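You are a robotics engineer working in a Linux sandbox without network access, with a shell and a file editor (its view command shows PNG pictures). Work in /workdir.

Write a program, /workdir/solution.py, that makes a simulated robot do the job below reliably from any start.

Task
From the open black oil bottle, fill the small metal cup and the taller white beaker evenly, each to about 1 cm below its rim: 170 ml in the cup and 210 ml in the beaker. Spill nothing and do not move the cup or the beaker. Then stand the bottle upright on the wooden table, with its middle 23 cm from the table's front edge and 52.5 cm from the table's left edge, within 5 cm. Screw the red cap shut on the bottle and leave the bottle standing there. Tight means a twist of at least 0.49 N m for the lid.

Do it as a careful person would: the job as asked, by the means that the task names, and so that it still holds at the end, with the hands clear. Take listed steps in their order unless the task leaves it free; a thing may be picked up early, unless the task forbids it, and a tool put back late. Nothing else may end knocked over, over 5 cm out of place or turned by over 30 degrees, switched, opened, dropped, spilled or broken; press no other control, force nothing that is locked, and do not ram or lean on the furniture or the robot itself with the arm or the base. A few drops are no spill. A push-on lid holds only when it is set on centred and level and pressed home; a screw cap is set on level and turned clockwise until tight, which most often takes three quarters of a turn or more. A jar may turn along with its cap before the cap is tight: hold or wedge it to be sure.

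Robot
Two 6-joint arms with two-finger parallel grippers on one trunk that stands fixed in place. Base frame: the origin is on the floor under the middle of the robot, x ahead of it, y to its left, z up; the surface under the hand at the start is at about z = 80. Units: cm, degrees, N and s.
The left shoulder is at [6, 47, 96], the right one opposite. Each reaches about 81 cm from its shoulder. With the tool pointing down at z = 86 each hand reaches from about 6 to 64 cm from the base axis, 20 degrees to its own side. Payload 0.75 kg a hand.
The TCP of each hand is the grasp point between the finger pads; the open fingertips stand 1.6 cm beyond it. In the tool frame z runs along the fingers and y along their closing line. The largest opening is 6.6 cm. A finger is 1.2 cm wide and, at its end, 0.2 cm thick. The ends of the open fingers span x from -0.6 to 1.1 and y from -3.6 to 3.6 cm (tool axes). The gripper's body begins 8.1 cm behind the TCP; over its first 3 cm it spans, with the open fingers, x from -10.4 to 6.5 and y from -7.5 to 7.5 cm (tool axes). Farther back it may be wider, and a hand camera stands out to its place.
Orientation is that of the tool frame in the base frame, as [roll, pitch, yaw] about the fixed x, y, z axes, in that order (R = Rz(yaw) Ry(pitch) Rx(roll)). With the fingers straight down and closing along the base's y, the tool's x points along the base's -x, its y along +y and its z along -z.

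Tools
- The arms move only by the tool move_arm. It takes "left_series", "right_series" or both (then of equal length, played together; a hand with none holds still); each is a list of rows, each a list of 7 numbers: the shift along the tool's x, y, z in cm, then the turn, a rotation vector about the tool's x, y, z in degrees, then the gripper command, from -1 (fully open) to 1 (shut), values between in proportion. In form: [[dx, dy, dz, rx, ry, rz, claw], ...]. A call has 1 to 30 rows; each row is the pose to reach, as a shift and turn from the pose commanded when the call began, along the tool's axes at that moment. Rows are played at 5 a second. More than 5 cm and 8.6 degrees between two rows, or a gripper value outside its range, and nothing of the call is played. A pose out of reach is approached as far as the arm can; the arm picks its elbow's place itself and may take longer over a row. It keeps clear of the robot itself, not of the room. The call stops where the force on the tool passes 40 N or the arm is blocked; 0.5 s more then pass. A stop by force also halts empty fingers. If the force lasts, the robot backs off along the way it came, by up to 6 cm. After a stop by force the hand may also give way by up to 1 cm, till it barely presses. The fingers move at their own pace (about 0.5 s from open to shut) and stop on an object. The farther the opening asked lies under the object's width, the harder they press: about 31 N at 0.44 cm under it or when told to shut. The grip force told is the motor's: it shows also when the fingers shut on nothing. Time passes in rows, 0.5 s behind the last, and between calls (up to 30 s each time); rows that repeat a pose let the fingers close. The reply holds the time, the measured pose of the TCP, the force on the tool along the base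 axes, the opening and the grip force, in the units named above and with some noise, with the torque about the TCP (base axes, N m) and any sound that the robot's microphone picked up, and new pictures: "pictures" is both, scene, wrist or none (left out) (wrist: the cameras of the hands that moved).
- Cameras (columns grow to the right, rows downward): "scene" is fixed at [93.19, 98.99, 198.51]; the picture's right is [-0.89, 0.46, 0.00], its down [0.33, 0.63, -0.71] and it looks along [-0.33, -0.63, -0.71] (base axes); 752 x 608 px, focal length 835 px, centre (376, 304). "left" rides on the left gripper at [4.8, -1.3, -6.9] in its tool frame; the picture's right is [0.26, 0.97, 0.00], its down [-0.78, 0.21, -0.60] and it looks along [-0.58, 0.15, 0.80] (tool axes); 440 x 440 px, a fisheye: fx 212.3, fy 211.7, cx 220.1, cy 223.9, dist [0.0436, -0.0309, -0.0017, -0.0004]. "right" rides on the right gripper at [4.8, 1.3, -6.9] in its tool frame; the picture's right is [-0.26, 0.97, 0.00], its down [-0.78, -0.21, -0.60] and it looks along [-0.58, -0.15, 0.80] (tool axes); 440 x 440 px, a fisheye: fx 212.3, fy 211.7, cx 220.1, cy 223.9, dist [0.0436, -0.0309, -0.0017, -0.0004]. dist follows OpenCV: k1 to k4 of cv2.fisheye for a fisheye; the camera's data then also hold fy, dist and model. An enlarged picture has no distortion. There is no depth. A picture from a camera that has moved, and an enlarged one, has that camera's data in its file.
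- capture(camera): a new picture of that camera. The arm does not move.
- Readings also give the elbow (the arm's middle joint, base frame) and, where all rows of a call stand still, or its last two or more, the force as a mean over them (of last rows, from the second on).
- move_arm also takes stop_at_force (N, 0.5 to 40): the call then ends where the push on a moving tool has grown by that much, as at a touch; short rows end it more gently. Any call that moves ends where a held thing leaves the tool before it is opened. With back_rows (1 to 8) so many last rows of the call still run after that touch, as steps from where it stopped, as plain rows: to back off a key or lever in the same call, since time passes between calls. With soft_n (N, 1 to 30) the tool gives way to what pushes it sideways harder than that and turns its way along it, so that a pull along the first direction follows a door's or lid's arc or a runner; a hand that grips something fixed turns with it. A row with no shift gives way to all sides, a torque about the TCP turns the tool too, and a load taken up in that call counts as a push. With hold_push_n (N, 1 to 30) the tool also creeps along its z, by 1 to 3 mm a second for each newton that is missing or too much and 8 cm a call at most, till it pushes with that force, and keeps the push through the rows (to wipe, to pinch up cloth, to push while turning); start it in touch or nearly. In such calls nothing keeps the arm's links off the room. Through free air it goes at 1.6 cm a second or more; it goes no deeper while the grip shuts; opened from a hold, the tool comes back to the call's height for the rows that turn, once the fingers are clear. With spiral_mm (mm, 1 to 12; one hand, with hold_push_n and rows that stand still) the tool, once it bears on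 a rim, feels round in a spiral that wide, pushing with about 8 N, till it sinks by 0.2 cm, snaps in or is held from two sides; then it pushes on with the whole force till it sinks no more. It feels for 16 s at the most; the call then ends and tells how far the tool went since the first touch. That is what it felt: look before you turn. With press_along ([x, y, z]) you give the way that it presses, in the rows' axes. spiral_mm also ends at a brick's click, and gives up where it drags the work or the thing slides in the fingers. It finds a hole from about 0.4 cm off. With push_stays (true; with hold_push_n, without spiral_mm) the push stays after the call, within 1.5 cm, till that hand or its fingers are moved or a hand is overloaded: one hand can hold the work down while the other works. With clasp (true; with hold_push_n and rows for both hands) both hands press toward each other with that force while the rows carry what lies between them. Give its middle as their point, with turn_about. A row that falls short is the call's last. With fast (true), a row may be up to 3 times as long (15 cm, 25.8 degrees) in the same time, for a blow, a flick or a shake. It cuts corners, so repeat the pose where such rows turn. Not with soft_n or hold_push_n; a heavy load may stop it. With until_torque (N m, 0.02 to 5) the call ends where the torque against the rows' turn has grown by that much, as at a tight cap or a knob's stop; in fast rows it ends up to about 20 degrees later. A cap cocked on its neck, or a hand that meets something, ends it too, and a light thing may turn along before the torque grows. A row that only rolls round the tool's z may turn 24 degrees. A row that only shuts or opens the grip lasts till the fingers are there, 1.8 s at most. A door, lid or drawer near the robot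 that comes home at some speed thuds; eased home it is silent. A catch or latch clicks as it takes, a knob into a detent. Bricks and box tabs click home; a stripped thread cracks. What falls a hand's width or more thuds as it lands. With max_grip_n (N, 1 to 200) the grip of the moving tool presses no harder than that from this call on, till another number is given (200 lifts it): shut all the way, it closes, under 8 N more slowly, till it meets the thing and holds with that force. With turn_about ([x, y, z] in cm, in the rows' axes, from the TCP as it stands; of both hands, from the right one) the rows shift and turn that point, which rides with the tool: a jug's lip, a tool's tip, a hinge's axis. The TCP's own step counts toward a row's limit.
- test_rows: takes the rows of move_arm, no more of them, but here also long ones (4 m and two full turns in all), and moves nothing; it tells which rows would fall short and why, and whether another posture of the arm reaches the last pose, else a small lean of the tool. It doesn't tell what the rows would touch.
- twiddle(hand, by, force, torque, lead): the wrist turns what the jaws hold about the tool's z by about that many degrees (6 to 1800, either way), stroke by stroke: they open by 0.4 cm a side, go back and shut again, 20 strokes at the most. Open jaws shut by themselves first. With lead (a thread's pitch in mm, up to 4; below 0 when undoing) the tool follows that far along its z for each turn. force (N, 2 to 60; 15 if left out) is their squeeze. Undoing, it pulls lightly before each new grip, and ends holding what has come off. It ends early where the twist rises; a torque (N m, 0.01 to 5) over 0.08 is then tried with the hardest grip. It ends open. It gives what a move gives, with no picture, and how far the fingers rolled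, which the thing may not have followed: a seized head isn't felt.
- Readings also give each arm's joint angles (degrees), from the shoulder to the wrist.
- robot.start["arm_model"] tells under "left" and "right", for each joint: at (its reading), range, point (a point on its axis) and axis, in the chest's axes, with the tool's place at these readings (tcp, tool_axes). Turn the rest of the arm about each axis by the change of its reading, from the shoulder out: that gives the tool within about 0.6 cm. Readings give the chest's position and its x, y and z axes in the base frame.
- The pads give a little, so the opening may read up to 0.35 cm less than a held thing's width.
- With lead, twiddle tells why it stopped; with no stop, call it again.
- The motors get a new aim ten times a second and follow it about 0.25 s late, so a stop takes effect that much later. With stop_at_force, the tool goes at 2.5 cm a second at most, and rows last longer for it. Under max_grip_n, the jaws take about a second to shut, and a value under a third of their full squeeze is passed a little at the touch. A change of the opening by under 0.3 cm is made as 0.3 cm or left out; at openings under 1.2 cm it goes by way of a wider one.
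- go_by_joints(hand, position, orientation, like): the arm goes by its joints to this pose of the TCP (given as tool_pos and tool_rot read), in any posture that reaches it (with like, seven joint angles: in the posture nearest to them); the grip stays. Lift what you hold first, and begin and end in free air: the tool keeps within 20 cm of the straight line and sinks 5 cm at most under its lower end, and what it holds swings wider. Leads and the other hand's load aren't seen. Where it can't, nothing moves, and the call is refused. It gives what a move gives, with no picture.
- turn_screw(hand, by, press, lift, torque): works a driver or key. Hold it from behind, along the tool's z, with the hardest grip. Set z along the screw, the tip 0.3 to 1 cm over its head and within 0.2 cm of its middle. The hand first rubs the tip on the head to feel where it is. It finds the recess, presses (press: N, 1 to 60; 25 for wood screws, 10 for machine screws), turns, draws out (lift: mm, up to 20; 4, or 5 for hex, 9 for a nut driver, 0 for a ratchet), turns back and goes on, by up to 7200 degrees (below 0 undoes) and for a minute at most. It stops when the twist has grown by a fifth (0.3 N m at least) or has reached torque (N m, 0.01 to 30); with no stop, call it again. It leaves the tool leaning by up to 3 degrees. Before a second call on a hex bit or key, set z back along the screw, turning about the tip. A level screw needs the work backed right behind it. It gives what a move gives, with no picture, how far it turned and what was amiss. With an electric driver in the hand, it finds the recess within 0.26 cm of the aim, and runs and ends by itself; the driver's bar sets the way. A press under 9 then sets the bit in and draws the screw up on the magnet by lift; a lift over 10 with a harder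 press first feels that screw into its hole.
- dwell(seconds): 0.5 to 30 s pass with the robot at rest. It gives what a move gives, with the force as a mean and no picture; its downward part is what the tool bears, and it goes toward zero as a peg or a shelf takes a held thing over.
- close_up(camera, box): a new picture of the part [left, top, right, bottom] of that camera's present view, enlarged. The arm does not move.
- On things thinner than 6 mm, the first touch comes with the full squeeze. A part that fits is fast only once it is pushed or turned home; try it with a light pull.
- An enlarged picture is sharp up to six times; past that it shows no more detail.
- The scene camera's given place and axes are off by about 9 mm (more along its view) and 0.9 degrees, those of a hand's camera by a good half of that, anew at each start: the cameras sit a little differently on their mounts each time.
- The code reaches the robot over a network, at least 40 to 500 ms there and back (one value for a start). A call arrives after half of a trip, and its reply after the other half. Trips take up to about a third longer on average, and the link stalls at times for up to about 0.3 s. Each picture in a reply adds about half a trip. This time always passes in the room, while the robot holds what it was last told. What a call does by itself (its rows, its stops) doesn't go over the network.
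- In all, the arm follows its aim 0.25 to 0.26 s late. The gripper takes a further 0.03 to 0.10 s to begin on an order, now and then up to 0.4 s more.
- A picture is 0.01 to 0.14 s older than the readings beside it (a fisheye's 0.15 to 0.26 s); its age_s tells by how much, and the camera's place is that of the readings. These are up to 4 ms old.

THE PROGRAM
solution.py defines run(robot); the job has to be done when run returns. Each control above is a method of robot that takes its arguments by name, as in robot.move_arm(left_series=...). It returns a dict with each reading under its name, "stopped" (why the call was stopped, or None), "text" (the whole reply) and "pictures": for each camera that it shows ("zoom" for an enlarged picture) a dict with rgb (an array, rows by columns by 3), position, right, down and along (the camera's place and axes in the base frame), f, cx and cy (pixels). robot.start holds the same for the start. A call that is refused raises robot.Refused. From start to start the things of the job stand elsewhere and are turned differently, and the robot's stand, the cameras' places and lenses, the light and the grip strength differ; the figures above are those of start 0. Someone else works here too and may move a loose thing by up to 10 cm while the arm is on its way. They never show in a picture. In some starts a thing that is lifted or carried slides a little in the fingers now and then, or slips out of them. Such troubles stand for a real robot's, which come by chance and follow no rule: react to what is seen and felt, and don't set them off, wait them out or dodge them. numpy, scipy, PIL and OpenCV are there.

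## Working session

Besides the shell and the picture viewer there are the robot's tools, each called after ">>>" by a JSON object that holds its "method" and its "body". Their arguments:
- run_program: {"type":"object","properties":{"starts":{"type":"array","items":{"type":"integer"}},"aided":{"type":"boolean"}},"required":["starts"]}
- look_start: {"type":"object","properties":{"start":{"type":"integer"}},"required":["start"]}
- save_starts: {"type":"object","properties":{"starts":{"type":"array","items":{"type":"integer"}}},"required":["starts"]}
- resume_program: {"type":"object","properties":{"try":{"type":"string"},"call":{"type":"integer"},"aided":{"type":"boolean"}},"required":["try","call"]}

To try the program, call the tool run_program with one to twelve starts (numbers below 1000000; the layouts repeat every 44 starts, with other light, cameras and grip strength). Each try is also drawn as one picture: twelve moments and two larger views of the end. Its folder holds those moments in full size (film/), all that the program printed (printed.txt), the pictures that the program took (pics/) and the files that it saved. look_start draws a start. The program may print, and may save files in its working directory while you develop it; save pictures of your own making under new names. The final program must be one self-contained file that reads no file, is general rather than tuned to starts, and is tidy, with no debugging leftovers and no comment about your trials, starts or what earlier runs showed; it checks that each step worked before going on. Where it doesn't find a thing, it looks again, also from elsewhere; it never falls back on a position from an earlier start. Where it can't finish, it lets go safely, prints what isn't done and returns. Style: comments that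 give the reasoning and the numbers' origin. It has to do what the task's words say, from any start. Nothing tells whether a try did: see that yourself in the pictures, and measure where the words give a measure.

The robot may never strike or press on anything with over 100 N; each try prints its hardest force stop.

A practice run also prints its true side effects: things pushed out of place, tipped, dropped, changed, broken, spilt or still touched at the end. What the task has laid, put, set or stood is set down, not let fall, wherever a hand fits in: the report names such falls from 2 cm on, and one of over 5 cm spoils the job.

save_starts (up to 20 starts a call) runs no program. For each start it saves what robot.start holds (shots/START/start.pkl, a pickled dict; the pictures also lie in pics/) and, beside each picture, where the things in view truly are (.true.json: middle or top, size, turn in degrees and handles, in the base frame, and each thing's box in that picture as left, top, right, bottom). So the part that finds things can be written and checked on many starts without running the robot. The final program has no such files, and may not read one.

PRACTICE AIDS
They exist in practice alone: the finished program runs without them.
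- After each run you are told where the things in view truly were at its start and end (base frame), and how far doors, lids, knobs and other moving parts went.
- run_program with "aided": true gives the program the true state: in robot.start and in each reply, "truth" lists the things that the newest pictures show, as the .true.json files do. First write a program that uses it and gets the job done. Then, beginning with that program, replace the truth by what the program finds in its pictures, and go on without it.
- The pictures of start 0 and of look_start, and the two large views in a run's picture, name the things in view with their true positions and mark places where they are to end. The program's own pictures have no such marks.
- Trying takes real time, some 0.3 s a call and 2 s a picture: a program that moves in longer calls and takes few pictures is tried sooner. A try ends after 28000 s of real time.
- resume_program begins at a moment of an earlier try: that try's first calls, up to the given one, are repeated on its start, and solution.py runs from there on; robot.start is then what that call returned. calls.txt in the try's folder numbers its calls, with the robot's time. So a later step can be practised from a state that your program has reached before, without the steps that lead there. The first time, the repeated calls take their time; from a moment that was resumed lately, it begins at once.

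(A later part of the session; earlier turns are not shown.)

```bash
cd /workdir && ls && cat build.sh && wc -l src/*.py exp/common.py && cat src/a_base.py src/b_arm.py
```

```text
__pycache__
build.sh
dev
exp
m.png
pics
runs
shots
solution.py
src
start0
#!/bin/bash
# usage: build.sh main.py [modules...]  -> solution.py
cd /workdir
cat src/[a-y]_*.py "$@" > solution.py
python3 -m py_compile solution.py && wc -l solution.py
   114 src/a_base.py
   114 src/b_arm.py
    66 src/c_view.py
   162 src/d_shape.py
   153 src/e_fit.py
    73 src/f_things.py
   236 src/g_hand.py
   129 src/h_find.py
   193 src/i_scene.py
   129 src/j_plan.py
   261 src/k_choose.py
   250 src/l_work.py
   192 src/m_pour.py
   161 src/n_cap.py
    21 src/z_run.py
    83 exp/common.py
  2337 total
import copy
import math

import cv2
import numpy as np
from scipy import ndimage
from scipy.optimize import least_squares
from scipy.sparse.csgraph import dijkstra
from scipy.spatial.distance import cdist
from scipy.spatial.transform import Rotation

UP = np.array([0.0, 0.0, 1.0])


class Unfinished(Exception):
    """A step can't be done; the text says why."""


class Setback(Exception):
    """Something is not as planned; the step may be planned and tried anew."""


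# ---------------------------------------------------------------------------------------------
# Geometry. A pose is a 4 x 4 matrix; lengths are in cm and angles in degrees.
# ---------------------------------------------------------------------------------------------

def unit(v):
    v = np.asarray(v, float)
    return v / np.linalg.norm(v, axis=-1, keepdims=True)


def rot_y(a):
    c, s = math.cos(math.radians(a)), math.sin(math.radians(a))
    return np.array([[c, 0.0, s], [0.0, 1.0, 0.0], [-s, 0.0, c]])


def rot_z(a):
    c, s = math.cos(math.radians(a)), math.sin(math.radians(a))
    return np.array([[c, -s, 0.0], [s, c, 0.0], [0.0, 0.0, 1.0]])


def rot_vec(v):
    return cv2.Rodrigues(np.radians(np.asarray(v, float)))[0]


def vec_of(R):
    return Rotation.from_matrix(R).as_rotvec(degrees=True)


def heading(a):
    return rot_z(a)[:, 0]


def azimuth(v):
    return math.degrees(math.atan2(v[1], v[0]))


def wrap(a, period=360.0):
    return (a + period / 2) % period - period / 2


def angle_between(a, b):
    return math.degrees(math.acos(np.clip(unit(a) @ unit(b), -1.0, 1.0)))


def pose(R=None, p=(0.0, 0.0, 0.0)):
    T = np.eye(4)
    if R is not None:
        T[:3, :3] = R
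    T[:3, 3] = p
    return T


def inverse(T):
    return pose(T[:3, :3].T, -T[:3, :3].T @ T[:3, 3])


def apply(T, points):
    return np.asarray(points, float) @ T[:3, :3].T + T[:3, 3]


def shifted(T, d):
    return pose(T[:3, :3], T[:3, 3] + d)


def turned(T, v, about):
    """T turned by the rotation vector v (base axes) about a point."""
    R = rot_vec(v)
    return pose(R @ T[:3, :3], about + R @ (T[:3, 3] - about))


def gap(A, B):
    """Distance and angle between two poses."""
    cos = (np.trace(A[:3, :3].T @ B[:3, :3]) - 1) / 2
    return np.linalg.norm(A[:3, 3] - B[:3, 3]), math.degrees(math.acos(np.clip(cos, -1, 1)))


def blend(A, B, t):
    R = A[:3, :3] @ rot_vec(t * vec_of(A[:3, :3].T @ B[:3, :3]))
    return pose(R, (1 - t) * A[:3, 3] + t * B[:3, 3])


def line(A, B, step=2.5, turn=5.0):
    """Poses from just after A up to B, evenly spaced."""
    d, a = gap(A, B)
    n = max(1, math.ceil(max(d / step, a / turn)))
    return [blend(A, B, (i + 1) / n) for i in range(n)]


def tool_axes(az, pitch, roll=0.0):
    """Fingers toward azimuth az, pitched down by pitch; at roll 0 the hand's camera is below."""
    return rot_z(az) @ rot_y(90.0 + pitch) @ rot_z(roll)


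# ---------------------------------------------------------------------------------------------
# The arms
# ---------------------------------------------------------------------------------------------

JOINTS = [0, 1, 3, 4, 5, 6]     # the third of the seven joints in the readings is a dummy
OPEN, SHUT = -1.0, 1.0
FULL_OPENING = 6.6
# Half width of each joint's friction band: a joint stays put until its command is this far off.
FRICTION = np.array([0.16, 0.94, 0.42, 0.15, 0.25, 0.17])


class Kinematics:
    """Closed-form model of one arm (waist, shoulder, elbow, three wrist axes through a point)."""

    def __init__(self, start, side):
        m = start["arm_model"][side]
        chest = np.array(start["chest position"])
        pts = np.array(m["point"]) + chest
        self.sign = m["axis"][0][2]                     # the left arm's readings are mirrored
        self.shoulder = pts[1]
        self.upper = np.linalg.norm(pts[3] - pts[1])
        self.fore = np.linalg.norm(pts[5] - pts[3])
        self.hand = np.linalg.norm(np.array(m["tcp"]) + chest - pts[5])
        upper = rot_z(-self.sign * m["at"][0]) @ (pts[3] - pts[1])
        self.bend = math.degrees(math.atan2(upper[0], upper[2])) - m["at"][1]
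        self.low, self.high = np.array(m["range"])[JOINTS].T

    def moved(self, offset, shift):
        """This arm with its joints' zeros off by offset and its base by shift."""
        kin = copy.copy(self)
        kin.shoulder, kin.low, kin.high = self.shoulder + shift, self.low + offset, self.high + offset
        return kin

    def chain(self, q):
        """Elbow, wrist and tool pose at the joint angles q."""
        waist = rot_z(self.sign * q[0])
        elbow = self.shoulder + self.upper * (waist @ rot_y(q[1] + self.bend))[:, 2]
        fore = waist @ rot_y(q[1] + q[2])
        wrist = elbow + self.fore * fore[:, 2]
        R = fore @ rot_z(self.sign * q[3]) @ rot_y(q[4]) @ rot_z(self.sign * q[5])
        return elbow, wrist, pose(R, wrist + self.hand * R[:, 2])

    def solve(self, T):
        """Both wrist solutions for a pose, elbow up; joint ranges are not applied."""
        w = T[:3, 3] - self.hand * T[:3, 2] - self.shoulder
        d = math.sqrt(w @ w)
        if not 12.0 < d < self.upper + self.fore - 0.05:
            return []
        az = azimuth(w)
        lean = math.degrees(math.atan2(math.hypot(w[0], w[1]), w[2]))
        a = math.degrees(math.acos((self.upper ** 2 + d * d - self.fore ** 2) / (2 * self.upper * d)))
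        b = math.degrees(math.acos((self.fore ** 2 + d * d - self.upper ** 2) / (2 * self.fore * d)))
        q1 = lean - a - self.bend
        M = (rot_z(az) @ rot_y(lean + b)).T @ T[:3, :3]
        pitch = math.degrees(math.acos(max(-1.0, min(1.0, M[2, 2]))))
        r1 = math.degrees(math.atan2(M[1, 2], M[0, 2]))
        r2 = math.degrees(math.atan2(M[2, 1], -M[2, 0]))
        s = self.sign
        return [np.array([s * az, q1, lean + b - q1, wrap(s * (r1 + f)), k * pitch, wrap(s * (r2 + f))])
                for k, f in ((1, 0.0), (-1, 180.0))]

    def margin(self, q):
        """Degrees to the nearest joint stop, to the stretched elbow or to the straight wrist."""
        return min((q - self.low).min(), (self.high - q).min(), q[2] - self.bend - 8.0,
                   abs(q[4]) - 8.0)

    def follow(self, q, poses):
        """Joint angles along a path of poses that begins near q, or None where it breaks."""
        out = []
        for T in poses:
            near = [s for s in self.solve(T) if s[4] * q[4] > 0]
            if not near:
                return None
            nxt = q + wrap(near[0] - q)
            if np.abs(nxt - q).max() > 45.0:
                return None
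            out.append(nxt)
            q = nxt
        return out


# One sigma of the six joint offsets (degrees), and of the arm's place in the scene camera's frame (cm).
ERROR_SPREAD = np.array([1.2, 1.2, 1.2, 2.5, 1.5, 2.5, 1.5, 1.5, 0.6])

# The gripper as balls (x, y, z, radius in tool axes): wrist and motor, the fingers' rails, the
# camera, and the block opposite the camera. Their bounds are those given for the gripper's body.
GRIPPER_BALLS = np.array(
    [[0, 0, -20, 4.5], [0, 0, -16, 4.2], [0, 0, -12, 4.0]]
    + [[x, y, -9.6, 2.2] for x in (-1.5, 1.5) for y in (-5.6, -2.8, 0.0, 2.8, 5.6)]
    + [[4.6, 0, -8.8, 2.4], [4.2, 0, -12, 2.4], [-5, 0, -12, 3.0], [-7.8, 0, -10.5, 3.2], [-8.2, 0, -13.5, 3.2]])
# One finger, with y from its pad.
FINGER_BALLS = np.array([[0.3, 0.2, 1.1, 0.6], [0.3, 0.45, -0.3, 0.8], [0.2, 0.9, -2.0, 1.2],
                         [0.9, 1.6, -4.3, 1.6], [-0.9, 1.5, -4.5, 1.5], [1.0, 1.8, -6.5, 1.9],
                         [-1.0, 1.8, -6.5, 1.9]])


def hand_balls(opening):
    finger = FINGER_BALLS + [0, opening / 2, 0, 0]
    return np.concatenate([GRIPPER_BALLS, finger, finger * [1, -1, 1, 1]])


def placed(T, balls):
    return np.column_stack([apply(T, balls[:, :3]), balls[:, 3]])


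def body_balls(kin, q, opening):
    """The whole arm as balls in the base frame: five each for upper arm and forearm, then the hand."""
    elbow, wrist, T = kin.chain(q)
    t = np.linspace(0.0, 0.8, 5)[:, None]
    links = np.concatenate([kin.shoulder + t * (elbow - kin.shoulder), elbow + t * (wrist - elbow)])
    return np.concatenate([np.column_stack([links, [5.5, 5, 5, 5, 5.5, 6, 5.5, 4.5, 4.5, 4.5]]),
                           placed(T, hand_balls(opening))])
```

```bash
cd /workdir && cat src/g_hand.py
```

```text
# ---------------------------------------------------------------------------------------------
# Moving the hands
# ---------------------------------------------------------------------------------------------

class Hand:
    """One arm. Its readings lie some degrees from the truth, nearly all of it a fixed offset in
    each joint. Those are fitted to what its camera sees, and joints and pose have them added."""

    def __init__(self, rig, side):
        self.rig, self.side = rig, side
        self.nominal = self.kin = Kinematics(rig.robot.start, side)
        self.errors = np.zeros(9)       # six joint offsets and the base's shift in the scene's frame
        self.fixes = []                 # (joint readings, camera pose as seen, its weight)
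        self.claw = OPEN
        self.commanded = self.read_pose     # move_arm's rows count from this
        self.bias = np.zeros(6)         # what the model of sag leaves over, learnt while moving
        self.load = 0.0                 # kg in the fingers
        self.touching = False           # whether the hand or its load rests against something
        self.held = None                # the thing in the fingers, and its pose in the tool's frame
        self.grasp = np.eye(4)
        self.mount = inverse(self.read_pose) @ View(rig.robot.start["pictures"][side], side).given

    def reading(self, name):
        return self.rig.last[f"{self.side}_{name}"]

    @property
    def read_pose(self):
        R = Rotation.from_euler("xyz", self.reading("tool_rot"), degrees=True).as_matrix()
        return pose(R, self.reading("tool_pos"))

    @property
    def read_joints(self):
        """The joint readings are rounded to 0.1 degree; the tool's pose gives them finer."""
        q = np.array(self.reading("joint angles"))[JOINTS]
        finer = self.nominal.follow(q, [self.read_pose])
        return finer[0] if finer and np.abs(finer[0] - q).max() < 0.3 else q

    @property
    def joints(self):
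        return self.read_joints + self.errors[:6]

    @property
    def pose(self):
        return self.kin.chain(self.joints)[2]

    @property
    def opening(self):
        return self.reading("opening")

    def add_fix(self, camera, covariance):
        """Takes in that the camera is now seen at this pose (covariance: shift in cm and turn in
        degrees, base axes). Fixed offsets leave about 0.15 cm and 0.25 degrees unexplained."""
        covariance = covariance + np.diag([0.15] * 3 + [0.25] * 3) ** 2
        self.fixes.append((self.read_joints, camera, np.linalg.cholesky(np.linalg.inv(covariance)).T))

        def misses(errors):
            kin, out = self.nominal.moved(errors[:6], errors[6:]), [errors / ERROR_SPREAD]
            for age, (q, seen, weight) in enumerate(reversed(self.fixes[-8:])):
                T = kin.chain(q + errors[:6])[2] @ self.mount
                miss = np.concatenate([T[:3, 3] - seen[:3, 3], vec_of(T[:3, :3] @ seen[:3, :3].T)])
                out.append(weight @ miss * (1.0 if age else 2.0))   # the newest is the nearest
            return np.concatenate(out)

        self.errors = least_squares(misses, self.errors, loss="soft_l1", f_scale=2.0).x
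        self.kin = self.nominal.moved(self.errors[:6], self.errors[6:])

    def play(self, poses, claw=None, **options):
        """Commands the poses (as readings), one a row. Returns why the robot stopped, or None."""
        if claw is not None:
            self.claw = claw
        # A row may be 5 cm and 8.6 degrees long at most.
        poses = [T for A, B in zip([self.commanded] + poses, poses) for T in line(A, B, 4.8, 8.3)]
        for i in range(0, len(poses), 30):
            part, lag = poses[i:i + 30], inverse(self.read_pose) @ self.commanded
            steps = [inverse(self.commanded) @ T for T in part]
            rows = [[*map(float, D[:3, 3]), *map(float, vec_of(D[:3, :3])), float(self.claw)]
                    for D in steps]
            reply = self.rig.call("move_arm", **{f"{self.side}_series": rows}, **options)
            trace(self, part)  #DBG
            if reply["stopped"]:
                reset = "now the measured one" in reply["text"]
                self.commanded = self.read_pose if reset else self.read_pose @ lag
                return reply["stopped"]
            self.commanded = part[-1]
        return None

    def sag(self, q):
        """How far the joints' commands must lie beyond q for gravity. The factors (degrees per
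        cm of lever) come from comparing commands with readings in free air, with and without load."""
        elbow, wrist, T = self.kin.chain(q)
        out = heading(self.kin.sign * q[0])
        upper, fore = (elbow - self.kin.shoulder) @ out, (wrist - elbow) @ out
        hand = (T[:3, 3] - wrist) @ out
        sag = np.zeros(6)
        sag[1] = -0.1 - 0.035 * upper - 0.021 * fore - 0.008 * hand
        sag[2] = -0.013 * fore - 0.005 * hand
        sag[1] -= self.load * 0.017 * (upper + fore + hand)
        sag[2] -= self.load * 0.008 * (fore + hand)
        return sag + self.bias

    def order(self, q, slack=0.0):
        """The command that brings the arm to q; slack is the way each joint is going."""
        return self.nominal.chain(q - self.errors[:6] + self.sag(q) + slack * FRICTION)[2]

    def drive(self, path, speed=14.0, spin=28.0, rest=True, **options):
        """Moves through closely spaced postures, with a soft start and end (at most speed cm/s and
        spin degrees/s). Each joint's command leads by its friction band in the way it goes, and
        with rest returns to the band's middle, where the joint doesn't creep."""
        knots = np.array([self.joints] + list(path))
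        poses = [self.kin.chain(q)[2] for q in knots]
        steps = np.array(list(map(gap, poses[:-1], poses[1:])))
        cost = np.max([steps[:, 0] / speed, steps[:, 1] / spin,
                       np.abs(np.diff(knots, axis=0)).max(1) / (1.5 * spin)], axis=0)
        ends = np.concatenate([[0.0], np.cumsum(cost + 1e-6)])
        n = max(1, math.ceil(ends[-1] * 5 * math.pi / 2))
        times = ends[-1] * (1 - np.cos(math.pi * np.arange(n + 1) / n)) / 2
        joints = np.stack([np.interp(times, ends, column) for column in knots.T], 1)
        slack, commands = np.zeros(6), []
        for before, q in zip(joints, joints[1:]):
            slack = np.clip(slack + (q - before) / 0.08, -1.0, 1.0)
            commands.append(self.order(q, slack))
        if rest:
            commands += [commands[-1]] * 2 + [self.order(joints[-1])]
        stopped = self.play(commands, **options)
        if not stopped and not self.touching and "out of reach" not in self.rig.last["text"]:
            # Only a joint that has surely left its band tells how well the sag was foreseen.
            moved = (np.abs(slack) > 0.9) & (np.abs(joints[-1] - joints[max(0, n - 8)]) > 0.6)
            self.bias = np.clip(self.bias + 0.5 * moved * (joints[-1] - self.joints), -1.5, 1.5)
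        return stopped

    def move(self, T, **options):
        """Moves straight to a pose."""
        path = self.kin.follow(self.joints, line(self.pose, T, 1.0, 2.0))
        if path is None:
            raise Setback(f"the {self.side} arm has no straight way to where it should go")
        return self.drive(path, **options)

    def settle(self, T, within=0.15, tries=3, **options):
        """Corrects until the hand is at T."""
        for _ in range(tries):
            d, a = gap(self.pose, T)
            if d < within and a < 5 * within:
                break
            stopped = self.move(T, speed=4.0, spin=12.0, **options)
            if stopped:
                return stopped
        return None

    def lower(self, T, most, lag):
        """Goes straight down from T, by most cm at most, until the hand is left lag cm behind (the
        soft joints then press with about 6 N a cm). Returns how far it sank."""
        self.touching = True
        for depth in np.arange(0.4, most + lag + 0.4, 0.4):
            if stopped := self.move(shifted(T, -depth * UP), speed=2.0):
                raise Setback(stopped)
            if depth - (T[2, 3] - self.pose[2, 3]) > lag:
                break
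        return T[2, 3] - self.pose[2, 3]

    def jump(self, q):
        """Goes by the joints to the posture q."""
        T = self.order(q)
        like = np.zeros(7)
        like[JOINTS] = q - self.errors[:6]
        angles = Rotation.from_matrix(T[:3, :3]).as_euler("xyz", degrees=True)
        reply = self.rig.call("go_by_joints", hand=self.side, position=T[:3, 3].tolist(),
                              orientation=angles.tolist(), like=like.tolist())
        self.commanded = self.read_pose if reply["stopped"] else T
        return reply["stopped"]

    def synchronise(self):
        """Rows count from the pose last commanded, which at the start no reading tells and which
        may be some degrees off. A move by the joints names its pose outright."""
        for lift in (0.0, 4.0, 8.0):
            try:
                self.jump(self.joints - [0.5 * lift, lift, 0, 0, 0, 0])
                return
            except self.rig.robot.Refused:
                continue

    def grip(self, claw, rows=1, **options):
        return self.play([self.commanded] * rows, claw=claw, **options)

    def hold(self, thing, grasp):
        self.held, self.grasp, self.width = thing, grasp, self.opening
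        self.taken, self.slide = grasp, np.zeros(6)
        self.load = thing.weight

    def let_go(self):
        """Opens the fingers, with the command set to where the unloaded arm stays put."""
        thing, self.held, self.load = self.held, None, 0.0
        self.play([self.order(self.joints)], claw=self.claw)
        self.grip(OPEN, 2)
        return thing

    def balls(self):
        balls = body_balls(self.kin, self.joints, self.opening)
        if self.held:
            return np.concatenate([balls, placed(self.pose @ self.grasp, self.held.balls)])
        return balls


class Rig:
    """The robot with its newest readings."""

    def __init__(self, robot):
        self.robot = robot
        self.last = dict(robot.start)
        self.left, self.right = Hand(self, "left"), Hand(self, "right")
        self.hands = (self.right, self.left)

    def call(self, name, **arguments):
        reply = getattr(self.robot, name)(**arguments)
        self.last.update(reply)
        return reply

    def other(self, hand):
        return self.left if hand is self.right else self.right

    def look(self, camera):
        return View(self.call("capture", camera=camera)["pictures"][camera], camera)

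    def zoom(self, view, points, margin=0.2, most=6.0):
        """An enlarged picture of the part of a camera's view that holds the points."""
        uv = view.project(points)
        size = np.array(view.rgb.shape[1::-1], float)
        middle = (uv.min(0) + uv.max(0)) / 2
        share = np.clip(((uv.max(0) - uv.min(0)) * (1 + 2 * margin) / size).max(), 1 / most, 0.9)
        half = size * share / 2
        middle = np.clip(middle, half, size - half)
        box = [float(v) for v in (*(middle - half), *(middle + half))]
        near = View(self.call("close_up", camera=view.camera, box=box)["pictures"]["zoom"], view.camera)
        near.T = view.T @ inverse(view.given) @ near.given
        return near
```

```bash
cd /workdir && cat src/j_plan.py src/k_choose.py
```

```text
# ---------------------------------------------------------------------------------------------
# Ways through the room
# ---------------------------------------------------------------------------------------------

PLATFORM_X, PLATFORM_Z = 18.5, 83.8     # front edge and top of the robot's own platform
JOINT_WEIGHTS = np.array([1.6, 1.6, 1.2, 0.6, 0.8, 0.4])    # roughly how far each joint throws the hand


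def effort(a, b):
    return float(np.linalg.norm((b - a) * JOINT_WEIGHTS))


def between(a, b, step=4.0):
    """Postures from just after a up to b, on a straight line of the joints."""
    n = max(1, math.ceil(np.abs((b - a) * JOINT_WEIGHTS).max() / step))
    return [a + (b - a) * (i + 1) / n for i in range(n)]


class Space:
    """The room as one arm meets it. load is a thing in the fingers with its pose in the tool's frame.
    places puts things elsewhere (None: out of the way), and other replaces the other arm's balls."""

    def __init__(self, scene, hand, opening=FULL_OPENING, load=None, places=None, other=None):
        self.kin, self.opening, self.load = hand.kin, opening, load
        self.places = {t: t.T for t in scene.standing()} | (places or {})
        self.places = {t: T for t, T in self.places.items() if T is not None}
        self.other = scene.rig.other(hand).balls() if other is None else other
        # A thing that hasn't been found might stand anywhere.
        self.floor = TABLE_Z + max([0.0] + [t.shape.height for t in scene.things[:3] if t.T is None])
        self.back = scene.table[0, 3] + TABLE_DEPTH / 2 + 8.0       # a wall stands behind the table

    def balls(self, q):
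        balls = body_balls(self.kin, q, self.opening)[2:]
        if self.load:
            thing, grasp = self.load
            return np.concatenate([balls, placed(self.kin.chain(q)[2] @ grasp, thing.balls)])
        return balls

    def gaps(self, balls):
        """The distance of each ball from everything in the way."""
        p = balls[:, :3]
        foot = np.hypot(*(p[:, :2] - self.kin.shoulder[:2]).T)
        base = np.hypot(np.maximum(foot - 9.0, 0), np.maximum(p[:, 2] - 100.0, 0))
        base[:3] = np.inf
        d = [p[:, 2] - self.floor, self.back - p[:, 0], p[:, 0] + 12.0, base,
             np.hypot(np.maximum(p[:, 0] - PLATFORM_X, 0), np.maximum(p[:, 2] - PLATFORM_Z, 0))]
        d += [thing.distance(p, T) for thing, T in self.places.items()]
        if len(self.other):
            d.append((cdist(p, self.other[:, :3]) - self.other[:, 3]).min(1) - 1.0)
        return np.min(d, axis=0) - balls[:, 3]

    def nearest_thing(self, q):
        balls = self.balls(q)
        return min([99.0] + [(t.distance(balls[:, :3], T) - balls[:, 3]).min() for t, T in self.places.items()])

    def room(self, q):
        balls = self.balls(q)
        own = (cdist(balls[12:, :3], balls[:4, :3]) - balls[12:, 3:] - balls[:4, 3]).min()
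        return min(self.gaps(balls).min(), own)

    def paths(self, poses, need, margin=3.0):
        """Each way for the arm to follow the poses with need cm of room and margin degrees from its
        limits, with a grade from 0 to 1 for how much it has of both."""
        for q in self.kin.solve(poses[0]):
            path = self.kin.follow(q, poses)
            if path and (spare := min(map(self.kin.margin, path))) > margin:
                if (room := min(map(self.room, path))) > need:
                    yield path, min(1.0, spare / 20.0, room / 3.5)

    def allows(self, q, need):
        if min((q - self.kin.low).min(), (self.kin.high - q).min()) < 1.0:
            return False
        if self.load and self.load[0].shape is BOTTLE:  # open: it stays within 25 degrees of upright
            if (self.kin.chain(q)[2] @ self.load[1])[2, 2] < 0.9:
                return False
        return self.room(q) >= need

    def stopovers(self, a, b, count):
        """Postures to go by: the tool between both ends, but higher and scattered."""
        rng, A, B = np.random.default_rng(0), self.kin.chain(a)[2], self.kin.chain(b)[2]
        for i in range(count):
            t = rng.choice([0.0, 1.0, rng.uniform()])
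            T = shifted(blend(A, B, t), [*rng.normal(0, 2 + 12 * i / count, 2), rng.uniform(0, 25)])
            T = turned(T, [0, 0, rng.normal(0, 40 * i / count)], T[:3, 3])
            yield from self.kin.solve(T)
            if not self.load:
                yield a + t * (b - a) + rng.normal([0, -25, 0, 0, 0, 0], [10, 15, 20, 20, 20, 20])

    def route(self, a, b, need=3.0, count=60):
        """Postures from a to b that keep need cm from everything (less near an end that has less),
        or None. Shortest way over scattered stopovers; a leg is checked only when it is wanted."""
        ends = [(self.kin.chain(q)[2][:3, 3], self.room(q)) for q in (a, b)]

        def free(q):
            tool = self.kin.chain(q)[2][:3, 3]
            return self.allows(q, min([need] + [room - 0.2 + 0.15 * np.linalg.norm(tool - p)
                                                for p, room in ends]))

        if all(map(free, between(a, b))):
            return between(a, b)
        nodes = np.array([a, b] + [q for q in self.stopovers(a, b, count) if free(q)])
        cost = cdist(*[nodes * JOINT_WEIGHTS] * 2) + 5.0
        cost[0, 1] = cost[1, 0] = np.inf
        checked = set()
        for _ in range(3 * count):
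            length, before = dijkstra(cost, indices=1, return_predecessors=True)
            if not np.isfinite(length[0]):
                break
            way = [0]
            while way[-1] != 1:
                way.append(before[way[-1]])
            for i, j in zip(way, way[1:]):
                if (i, j) not in checked and not all(map(free, between(nodes[i], nodes[j]))):
                    cost[i, j] = cost[j, i] = np.inf
                    break
                checked.add((i, j))
            else:
                return [q for i, j in zip(way, way[1:]) for q in between(nodes[i], nodes[j])]
        return None


def in_sight(eye, points, balls):
    """The share of the points that no ball hides from the eye."""
    to, at = points - eye, balls[:, :3] - eye
    along = np.clip(to @ at.T / (to * to).sum(1)[:, None], 0.0, 1.0)
    miss = np.linalg.norm(along[..., None] * to[:, None] - at, axis=2)
    return float((miss > balls[:, 3]).all(1).mean())


# ---------------------------------------------------------------------------------------------
# Choosing grasps and postures. The right arm pours and holds the bottle, since the cup and the
# beaker stand on its side; the left one brings the cap.
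# ---------------------------------------------------------------------------------------------

PADS = np.array([0.3, 0.0, 1.0])    # where the fingers bear on a thing, in the tool's frame
BODY_WIDTH, NECK_WIDTH, CAP_WIDTH = 5.75, 3.3, 3.85     # as the opening reads on them
# Holds across the bottle's flat sides, as (pitch, height): over its middle, so that its weight
# doesn't twist it in the fingers, and high enough for the hand to clear the table while pouring.
BODY_HOLDS = [(10.0, 11.0), (0.0, 12.5), (20.0, 12.5)]
# Leaning, the hand reaches farther than straight down; under 38 degrees its camera meets the table.
CAP_PITCHES = (55.0, 45.0, 65.0, 38.0)
CAP_HOLD = 1.3      # the pads' height on the cap, which leaves the fingertips 0.5 cm over the table
NOBODY = np.zeros((0, 4))


class Grasp:
    """A way to take a thing: tool is the hand's pose in the thing's frame, and the hand comes in
    along the thing-frame vector entry."""

    def __init__(self, az, pitch, roll, height, width, entry=None):
        R = tool_axes(az, pitch, roll)
        self.hold, self.width = (pitch, height), width
        self.tool = pose(R, height * UP - R @ PADS)
        self.entry = 7.0 * R[:, 2] - UP if entry is None else entry

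    def poses(self, T, lift=4.0):
        """From the lifted pose down to the grasp and out again."""
        at = T @ self.tool
        return [shifted(at, lift * UP), at] + line(at, shifted(at, -T[:3, :3] @ self.entry), 4.0)

    def clears(self, thing):
        balls = placed(self.tool, GRIPPER_BALLS)
        return (thing.distance(balls[:, :3], np.eye(4)) - balls[:, 3]).min() > 0.0


def body_grasps(holds):
    return [Grasp(az, pitch, 0.0, height, BODY_WIDTH, 10.5 * heading(az) - UP)
            for pitch, height in holds for az in (0.0, 180.0)]


def neck_grasps():
    return [Grasp(az, pitch, 0.0, 20.7, NECK_WIDTH) for pitch in (50.0, 30.0) for az in range(0, 360, 20)]


def cap_grasps(pitch):
    return [Grasp(az, pitch, 0.0, CAP_HOLD, CAP_WIDTH) for az in range(0, 360, 15)]


def reachable(scene, hand, thing, T, grasps, need=1.2, **changes):
    """(grade, grasp, postures along its poses) for the grasps that fit a thing at T, best first."""
    space = Space(scene, hand, places={**changes.pop("places", {}), thing: None}, **changes)
    found = []
    for grasp in grasps:
        poses = grasp.poses(T)
        if thing is scene.cap:      # the fingertips and the camera must come close to the table
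            space.floor = TABLE_Z - 3.0
        if grasp.clears(thing):
            found += [(grade - effort(hand.joints, path[-1]) / 1000, grasp, path)
                      for path, grade in space.paths(poses, need)]
    return sorted(found, key=lambda f: -f[0])


class Pour:
    """The bottle tilted over a flat side, its lip above a vessel and its stream toward azimuth way.
    side says which flat side goes down."""

    TILTS = np.arange(0.0, 116.0, 5.0)
    SHORT = 0.7     # the stream lands 0.3 to 1.3 cm ahead of the lip at the flow used here

    def __init__(self, vessel, way, side):
        self.vessel, self.way, self.side = vessel, way, side
        self.heights = self.path = None

    def bottle(self, tilt, height):
        R = rot_z(self.way) @ rot_y(tilt) @ rot_z(-90.0 * self.side)
        lip = self.vessel.top + height * UP - self.SHORT * heading(self.way)
        return pose(R, lip - R @ [0.0, 1.55 * self.side, NECK_TOP])

    def poses(self, space):
        """The hand's poses at TILTS, with the lip as low as leaves room around hand and bottle."""
        thing, grasp = space.load
        balls = np.concatenate([placed(inverse(grasp), hand_balls(BODY_WIDTH)), thing.balls])
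        height, heights = 2.5, []
        for tilt in self.TILTS[::-1]:
            need = np.interp(tilt, [45.0, 80.0], [4.0, 1.7])    # more while the move is fast
            for _ in range(25):
                lack = need - space.gaps(placed(self.bottle(tilt, height), balls)).min()
                if lack < 0.05:
                    break
                height += max(lack, 0.2)
            heights.append(height)
        # Upward steps are spread over the tilts before them, which keeps the path smooth.
        heights = np.array(heights[::-1])
        self.heights = np.maximum(heights, ndimage.uniform_filter1d(heights, 3, mode="nearest"))
        return [self.bottle(t, h) @ inverse(grasp) for t, h in zip(self.TILTS, self.heights)]

    def posture(self, tilt):
        return np.array([np.interp(tilt, self.TILTS, column) for column in np.array(self.path).T])

    def seen_from(self, eye, space, others):
        """How much shows of the far wall where the level will stand, and of the bottle's shoulders."""
        top = self.vessel.top
        if eye[2] - top[2] < 0.55 * np.linalg.norm((eye - top)[:2]):     # too flat to look in
            return 0.0
        far = azimuth(top - eye)
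        wall = np.array([top + 3.0 * heading(far + a) - UP for a in range(-70, 71, 10)])
        shares = []
        for tilt in (85.0, 100.0):
            q = self.posture(tilt)
            arm = np.concatenate([body_balls(space.kin, q, BODY_WIDTH), others])
            B = space.kin.chain(q)[2] @ space.load[1]
            neck = apply(B, [[x, 0.0, z] for x, z in ((-5, 15), (-3, 18), (0, 19), (0, 21), (3, 18), (5, 15))])
            shares += [in_sight(eye, wall, np.concatenate([arm, placed(B, BOTTLE_BALLS)]) + [0, 0, 0, 0.4]),
                       in_sight(eye, neck, arm)]
        return min(shares)


def pours(scene, vessel, grasp, other=None):
    """(grade, pour, share the scene camera sees) for the ways to pour into a vessel, best first."""
    hand, found = scene.rig.right, []
    space = Space(scene, hand, BODY_WIDTH, (scene.bottle, grasp), {scene.bottle: None}, other)
    for way in range(0, 360, 15):
        for side in (1, -1):
            trial = Pour(vessel, way, side)
            if not hand.kin.solve(trial.bottle(90.0, 3.0) @ inverse(grasp)):
                continue
            poses = trial.poses(space)
            drop = np.interp(85.0, Pour.TILTS, trial.heights)
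            for path, grade in space.paths(poses, 1.2) if drop < 6.0 else []:
                pour = copy.copy(trial)
                pour.path = path
                seen = pour.seen_from(scene.camera[:3, 3], space, space.other)
                spare = min(map(hand.kin.margin, path))
                grade = min(1.0, spare / 15.0) + min(seen, 0.7) - 0.15 * drop
                found.append((grade - effort(hand.joints, path[0]) / 1000, pour, seen))
    return sorted(found, key=lambda f: -f[0])


SEATED = 20.75      # height of the cap's lower edge on the bottle, before it is turned


def cap_hold(place, az, pitch):
    """The hand's pose with the pads on a cap that sits on the bottle standing at place."""
    return shifted(Grasp(az, pitch, 0.0, SEATED + CAP_HOLD, CAP_WIDTH).tool, place)


def best_stroke(scene, place, pitch, holder):
    """The widest clockwise stroke of the left hand round a bottle standing at place, as its
    postures 7.5 degrees apart; holder is the right arm's balls."""
    hand = scene.rig.left
    space = Space(scene, hand, FULL_OPENING, places={scene.bottle: None, scene.cap: None}, other=holder)
    middle, best = azimuth(place - hand.kin.shoulder), []
    for branch in (0, 1):
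        run = []
        for az in middle + np.arange(75.0, -76.0, -7.5):
            T = cap_hold(place, az, pitch)
            # It must also reach 4 cm higher, where it comes from and goes to.
            q, above = hand.kin.solve(T), hand.kin.solve(shifted(T, 4.0 * UP))
            if q and above and hand.kin.margin(q[branch]) > 4.0 and space.room(q[branch]) > 1.0:
                joined = run and np.abs(q[branch] - run[-1]).max() < 25.0
                run = (run if joined else []) + [q[branch]]
            else:
                run = []
            best = max(best, run, key=len)
    spare = max(0, len(best) - 12) // 2     # 90 degrees are enough; keep the middle
    return best[spare:spare + 13]


class Stand:
    """A way to stand the bottle: its pose, the right arm's postures down to it, and the pitch with
    which the left hand then brings the cap. It keeps one pitch from the table to the neck, so
    that the cap arrives level."""

    def __init__(self, T, path, pitch):
        self.T, self.path, self.pitch = T, path, pitch


def set_downs(scene, grasp, place):
    """(grade, the bottle's pose, postures down to it) for standing the held bottle at a place."""
    hand, found = scene.rig.right, []
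    space = Space(scene, hand, places={scene.bottle: None, scene.cap: None}, other=NOBODY)
    back = unit(inverse(grasp)[:3, 2] * [1, 1, 0])
    for yaw in range(0, 360, 15):
        B = pose(rot_z(yaw), place)
        at, balls = B @ inverse(grasp), placed(B, BOTTLE_BALLS)
        if all((t.distance(balls[:, :3], T) - balls[:, 3]).min() > 1.5 for t, T in space.places.items()):
            out = shifted(at, UP - 9.0 * B[:3, :3] @ back)
            poses = [shifted(at, 11.0 * UP), shifted(at, 4.0 * UP), at, blend(at, out, 0.5), out]
            found += [(grade - effort(hand.joints, path[0]) / 1000, B, path[:3])
                      for path, grade in space.paths(poses, 1.2)]
    return sorted(found, key=lambda f: -f[0])


def stands(scene, grasp, pitches):
    """(grade up to 1, stand) for standing the bottle so that the right hand can keep hold while the
    left screws the cap on; best first. The places lie within 3.6 cm of the goal, of the 5 allowed,
    and the nearest good one ends the search."""
    found = []
    for off in (0.0, 1.2, 2.4, 3.6):
        for place in [scene.goal + off * heading(a) for a in range(0, 360, 45 if off else 360)]:
            for grade, B, path in set_downs(scene, grasp, place)[:3]:
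                holder = body_balls(scene.rig.right.kin, path[-1], BODY_WIDTH)
                for pitch in pitches:
                    span = 7.5 * (len(best_stroke(scene, place, pitch, holder)) - 1)
                    if span >= 30.0:
                        ease = min(grade + 0.5, span / 60.0, 1.0) - 0.05 * off
                        found.append((ease, Stand(B, path, pitch)))
                        if ease > 0.95 - 0.05 * off:
                            return sorted(found, key=lambda f: -f[0])
        if found and max(f[0] for f in found) > 0.85 - 0.05 * off:
            break
    return sorted(found, key=lambda f: -f[0])


def hold_grade(scene, hold, vessels):
    """How well the right hand can pour into the vessels and stand the bottle with this hold."""
    grasp = inverse(body_grasps([hold])[0].tool)
    plans = [pours(scene, vessel, grasp, NOBODY) for vessel in vessels] + [stands(scene, grasp, CAP_PITCHES)]
    return min(min(options[0][0], 1.0) if options else -9.0 for options in plans)


def handovers(scene, holds):
    """(grade, hand, grasp, postures, new pose) for setting the bottle where the right hand can take
    it by the body; best first. It is carried just above the table, so the way must be free."""
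    rig, bottle = scene.rig, scene.bottle
    grasps = [(hand, *way) for hand in rig.hands for way in
              reachable(scene, hand, bottle, bottle.T, body_grasps(BODY_HOLDS[:1]) + neck_grasps(),
                        other=NOBODY)]
    others, targets = [t for t in scene.standing() if t is not bottle], []
    yaw = azimuth(bottle.T[:3, 0])
    for place in bottle.place + grid(np.arange(-25.0, 26.0, 5.0), np.arange(-20.0, 21.0, 5.0), 0.0).reshape(-1, 3):
        if (np.abs(place - scene.table[:3, 3])[:2] < [TABLE_DEPTH / 2 - 9, TABLE_WIDTH / 2 - 9]).all():
            for skew in (-60, -30, 0, 30, 60):
                turn = wrap(azimuth(place - rig.right.kin.shoulder) + skew - yaw, 180.0)
                cost = np.linalg.norm(place - bottle.place) / 40 + abs(turn) / 200
                targets.append((cost, pose(rot_z(yaw + turn), place)))
    found = []
    for cost, B in sorted(targets, key=lambda t: t[0]):
        if found and 2.0 - cost < found[0][0]:
            break
        way = [bottle.T] + line(bottle.T, B, 3.0, 10.0)
        rooms = [min([9.0] + [(t.distance(apply(T, BOTTLE_BALLS[:, :3]), t.T) - BOTTLE_BALLS[:, 3]).min()
                              for t in others]) for T in way]
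        if rooms[-1] < 2.5 or min(rooms) < min(2.0, rooms[0] - 0.3):
            continue
        takes = reachable(scene, rig.right, bottle, B, body_grasps(holds), other=NOBODY)
        for hand, grade, grasp, path in grasps if takes else []:
            poses = [shifted(T, 1.5 * UP) @ grasp.tool for T in way] + grasp.poses(B)[1:]
            carry = hand.kin.follow(path[1], poses)
            if carry is None or (spare := min(map(hand.kin.margin, carry))) < 3.0:
                continue
            # A bottle that slides a little is still held by its body, but not by its neck.
            grade = min(grade + 0.3, spare / 12.0, 0.8) + 0.2 * (grasp.width == BODY_WIDTH)
            grade += min(takes[0][0] + 0.2, 1.0) - cost
            space = Space(scene, hand, places={bottle: None}, other=NOBODY)
            if (not found or grade > found[0][0] - 0.1) and min(map(space.room, carry)) > 1.5:
                found = sorted(found + [(grade, hand, grasp, path, B)], key=lambda f: -f[0])
    return found
```

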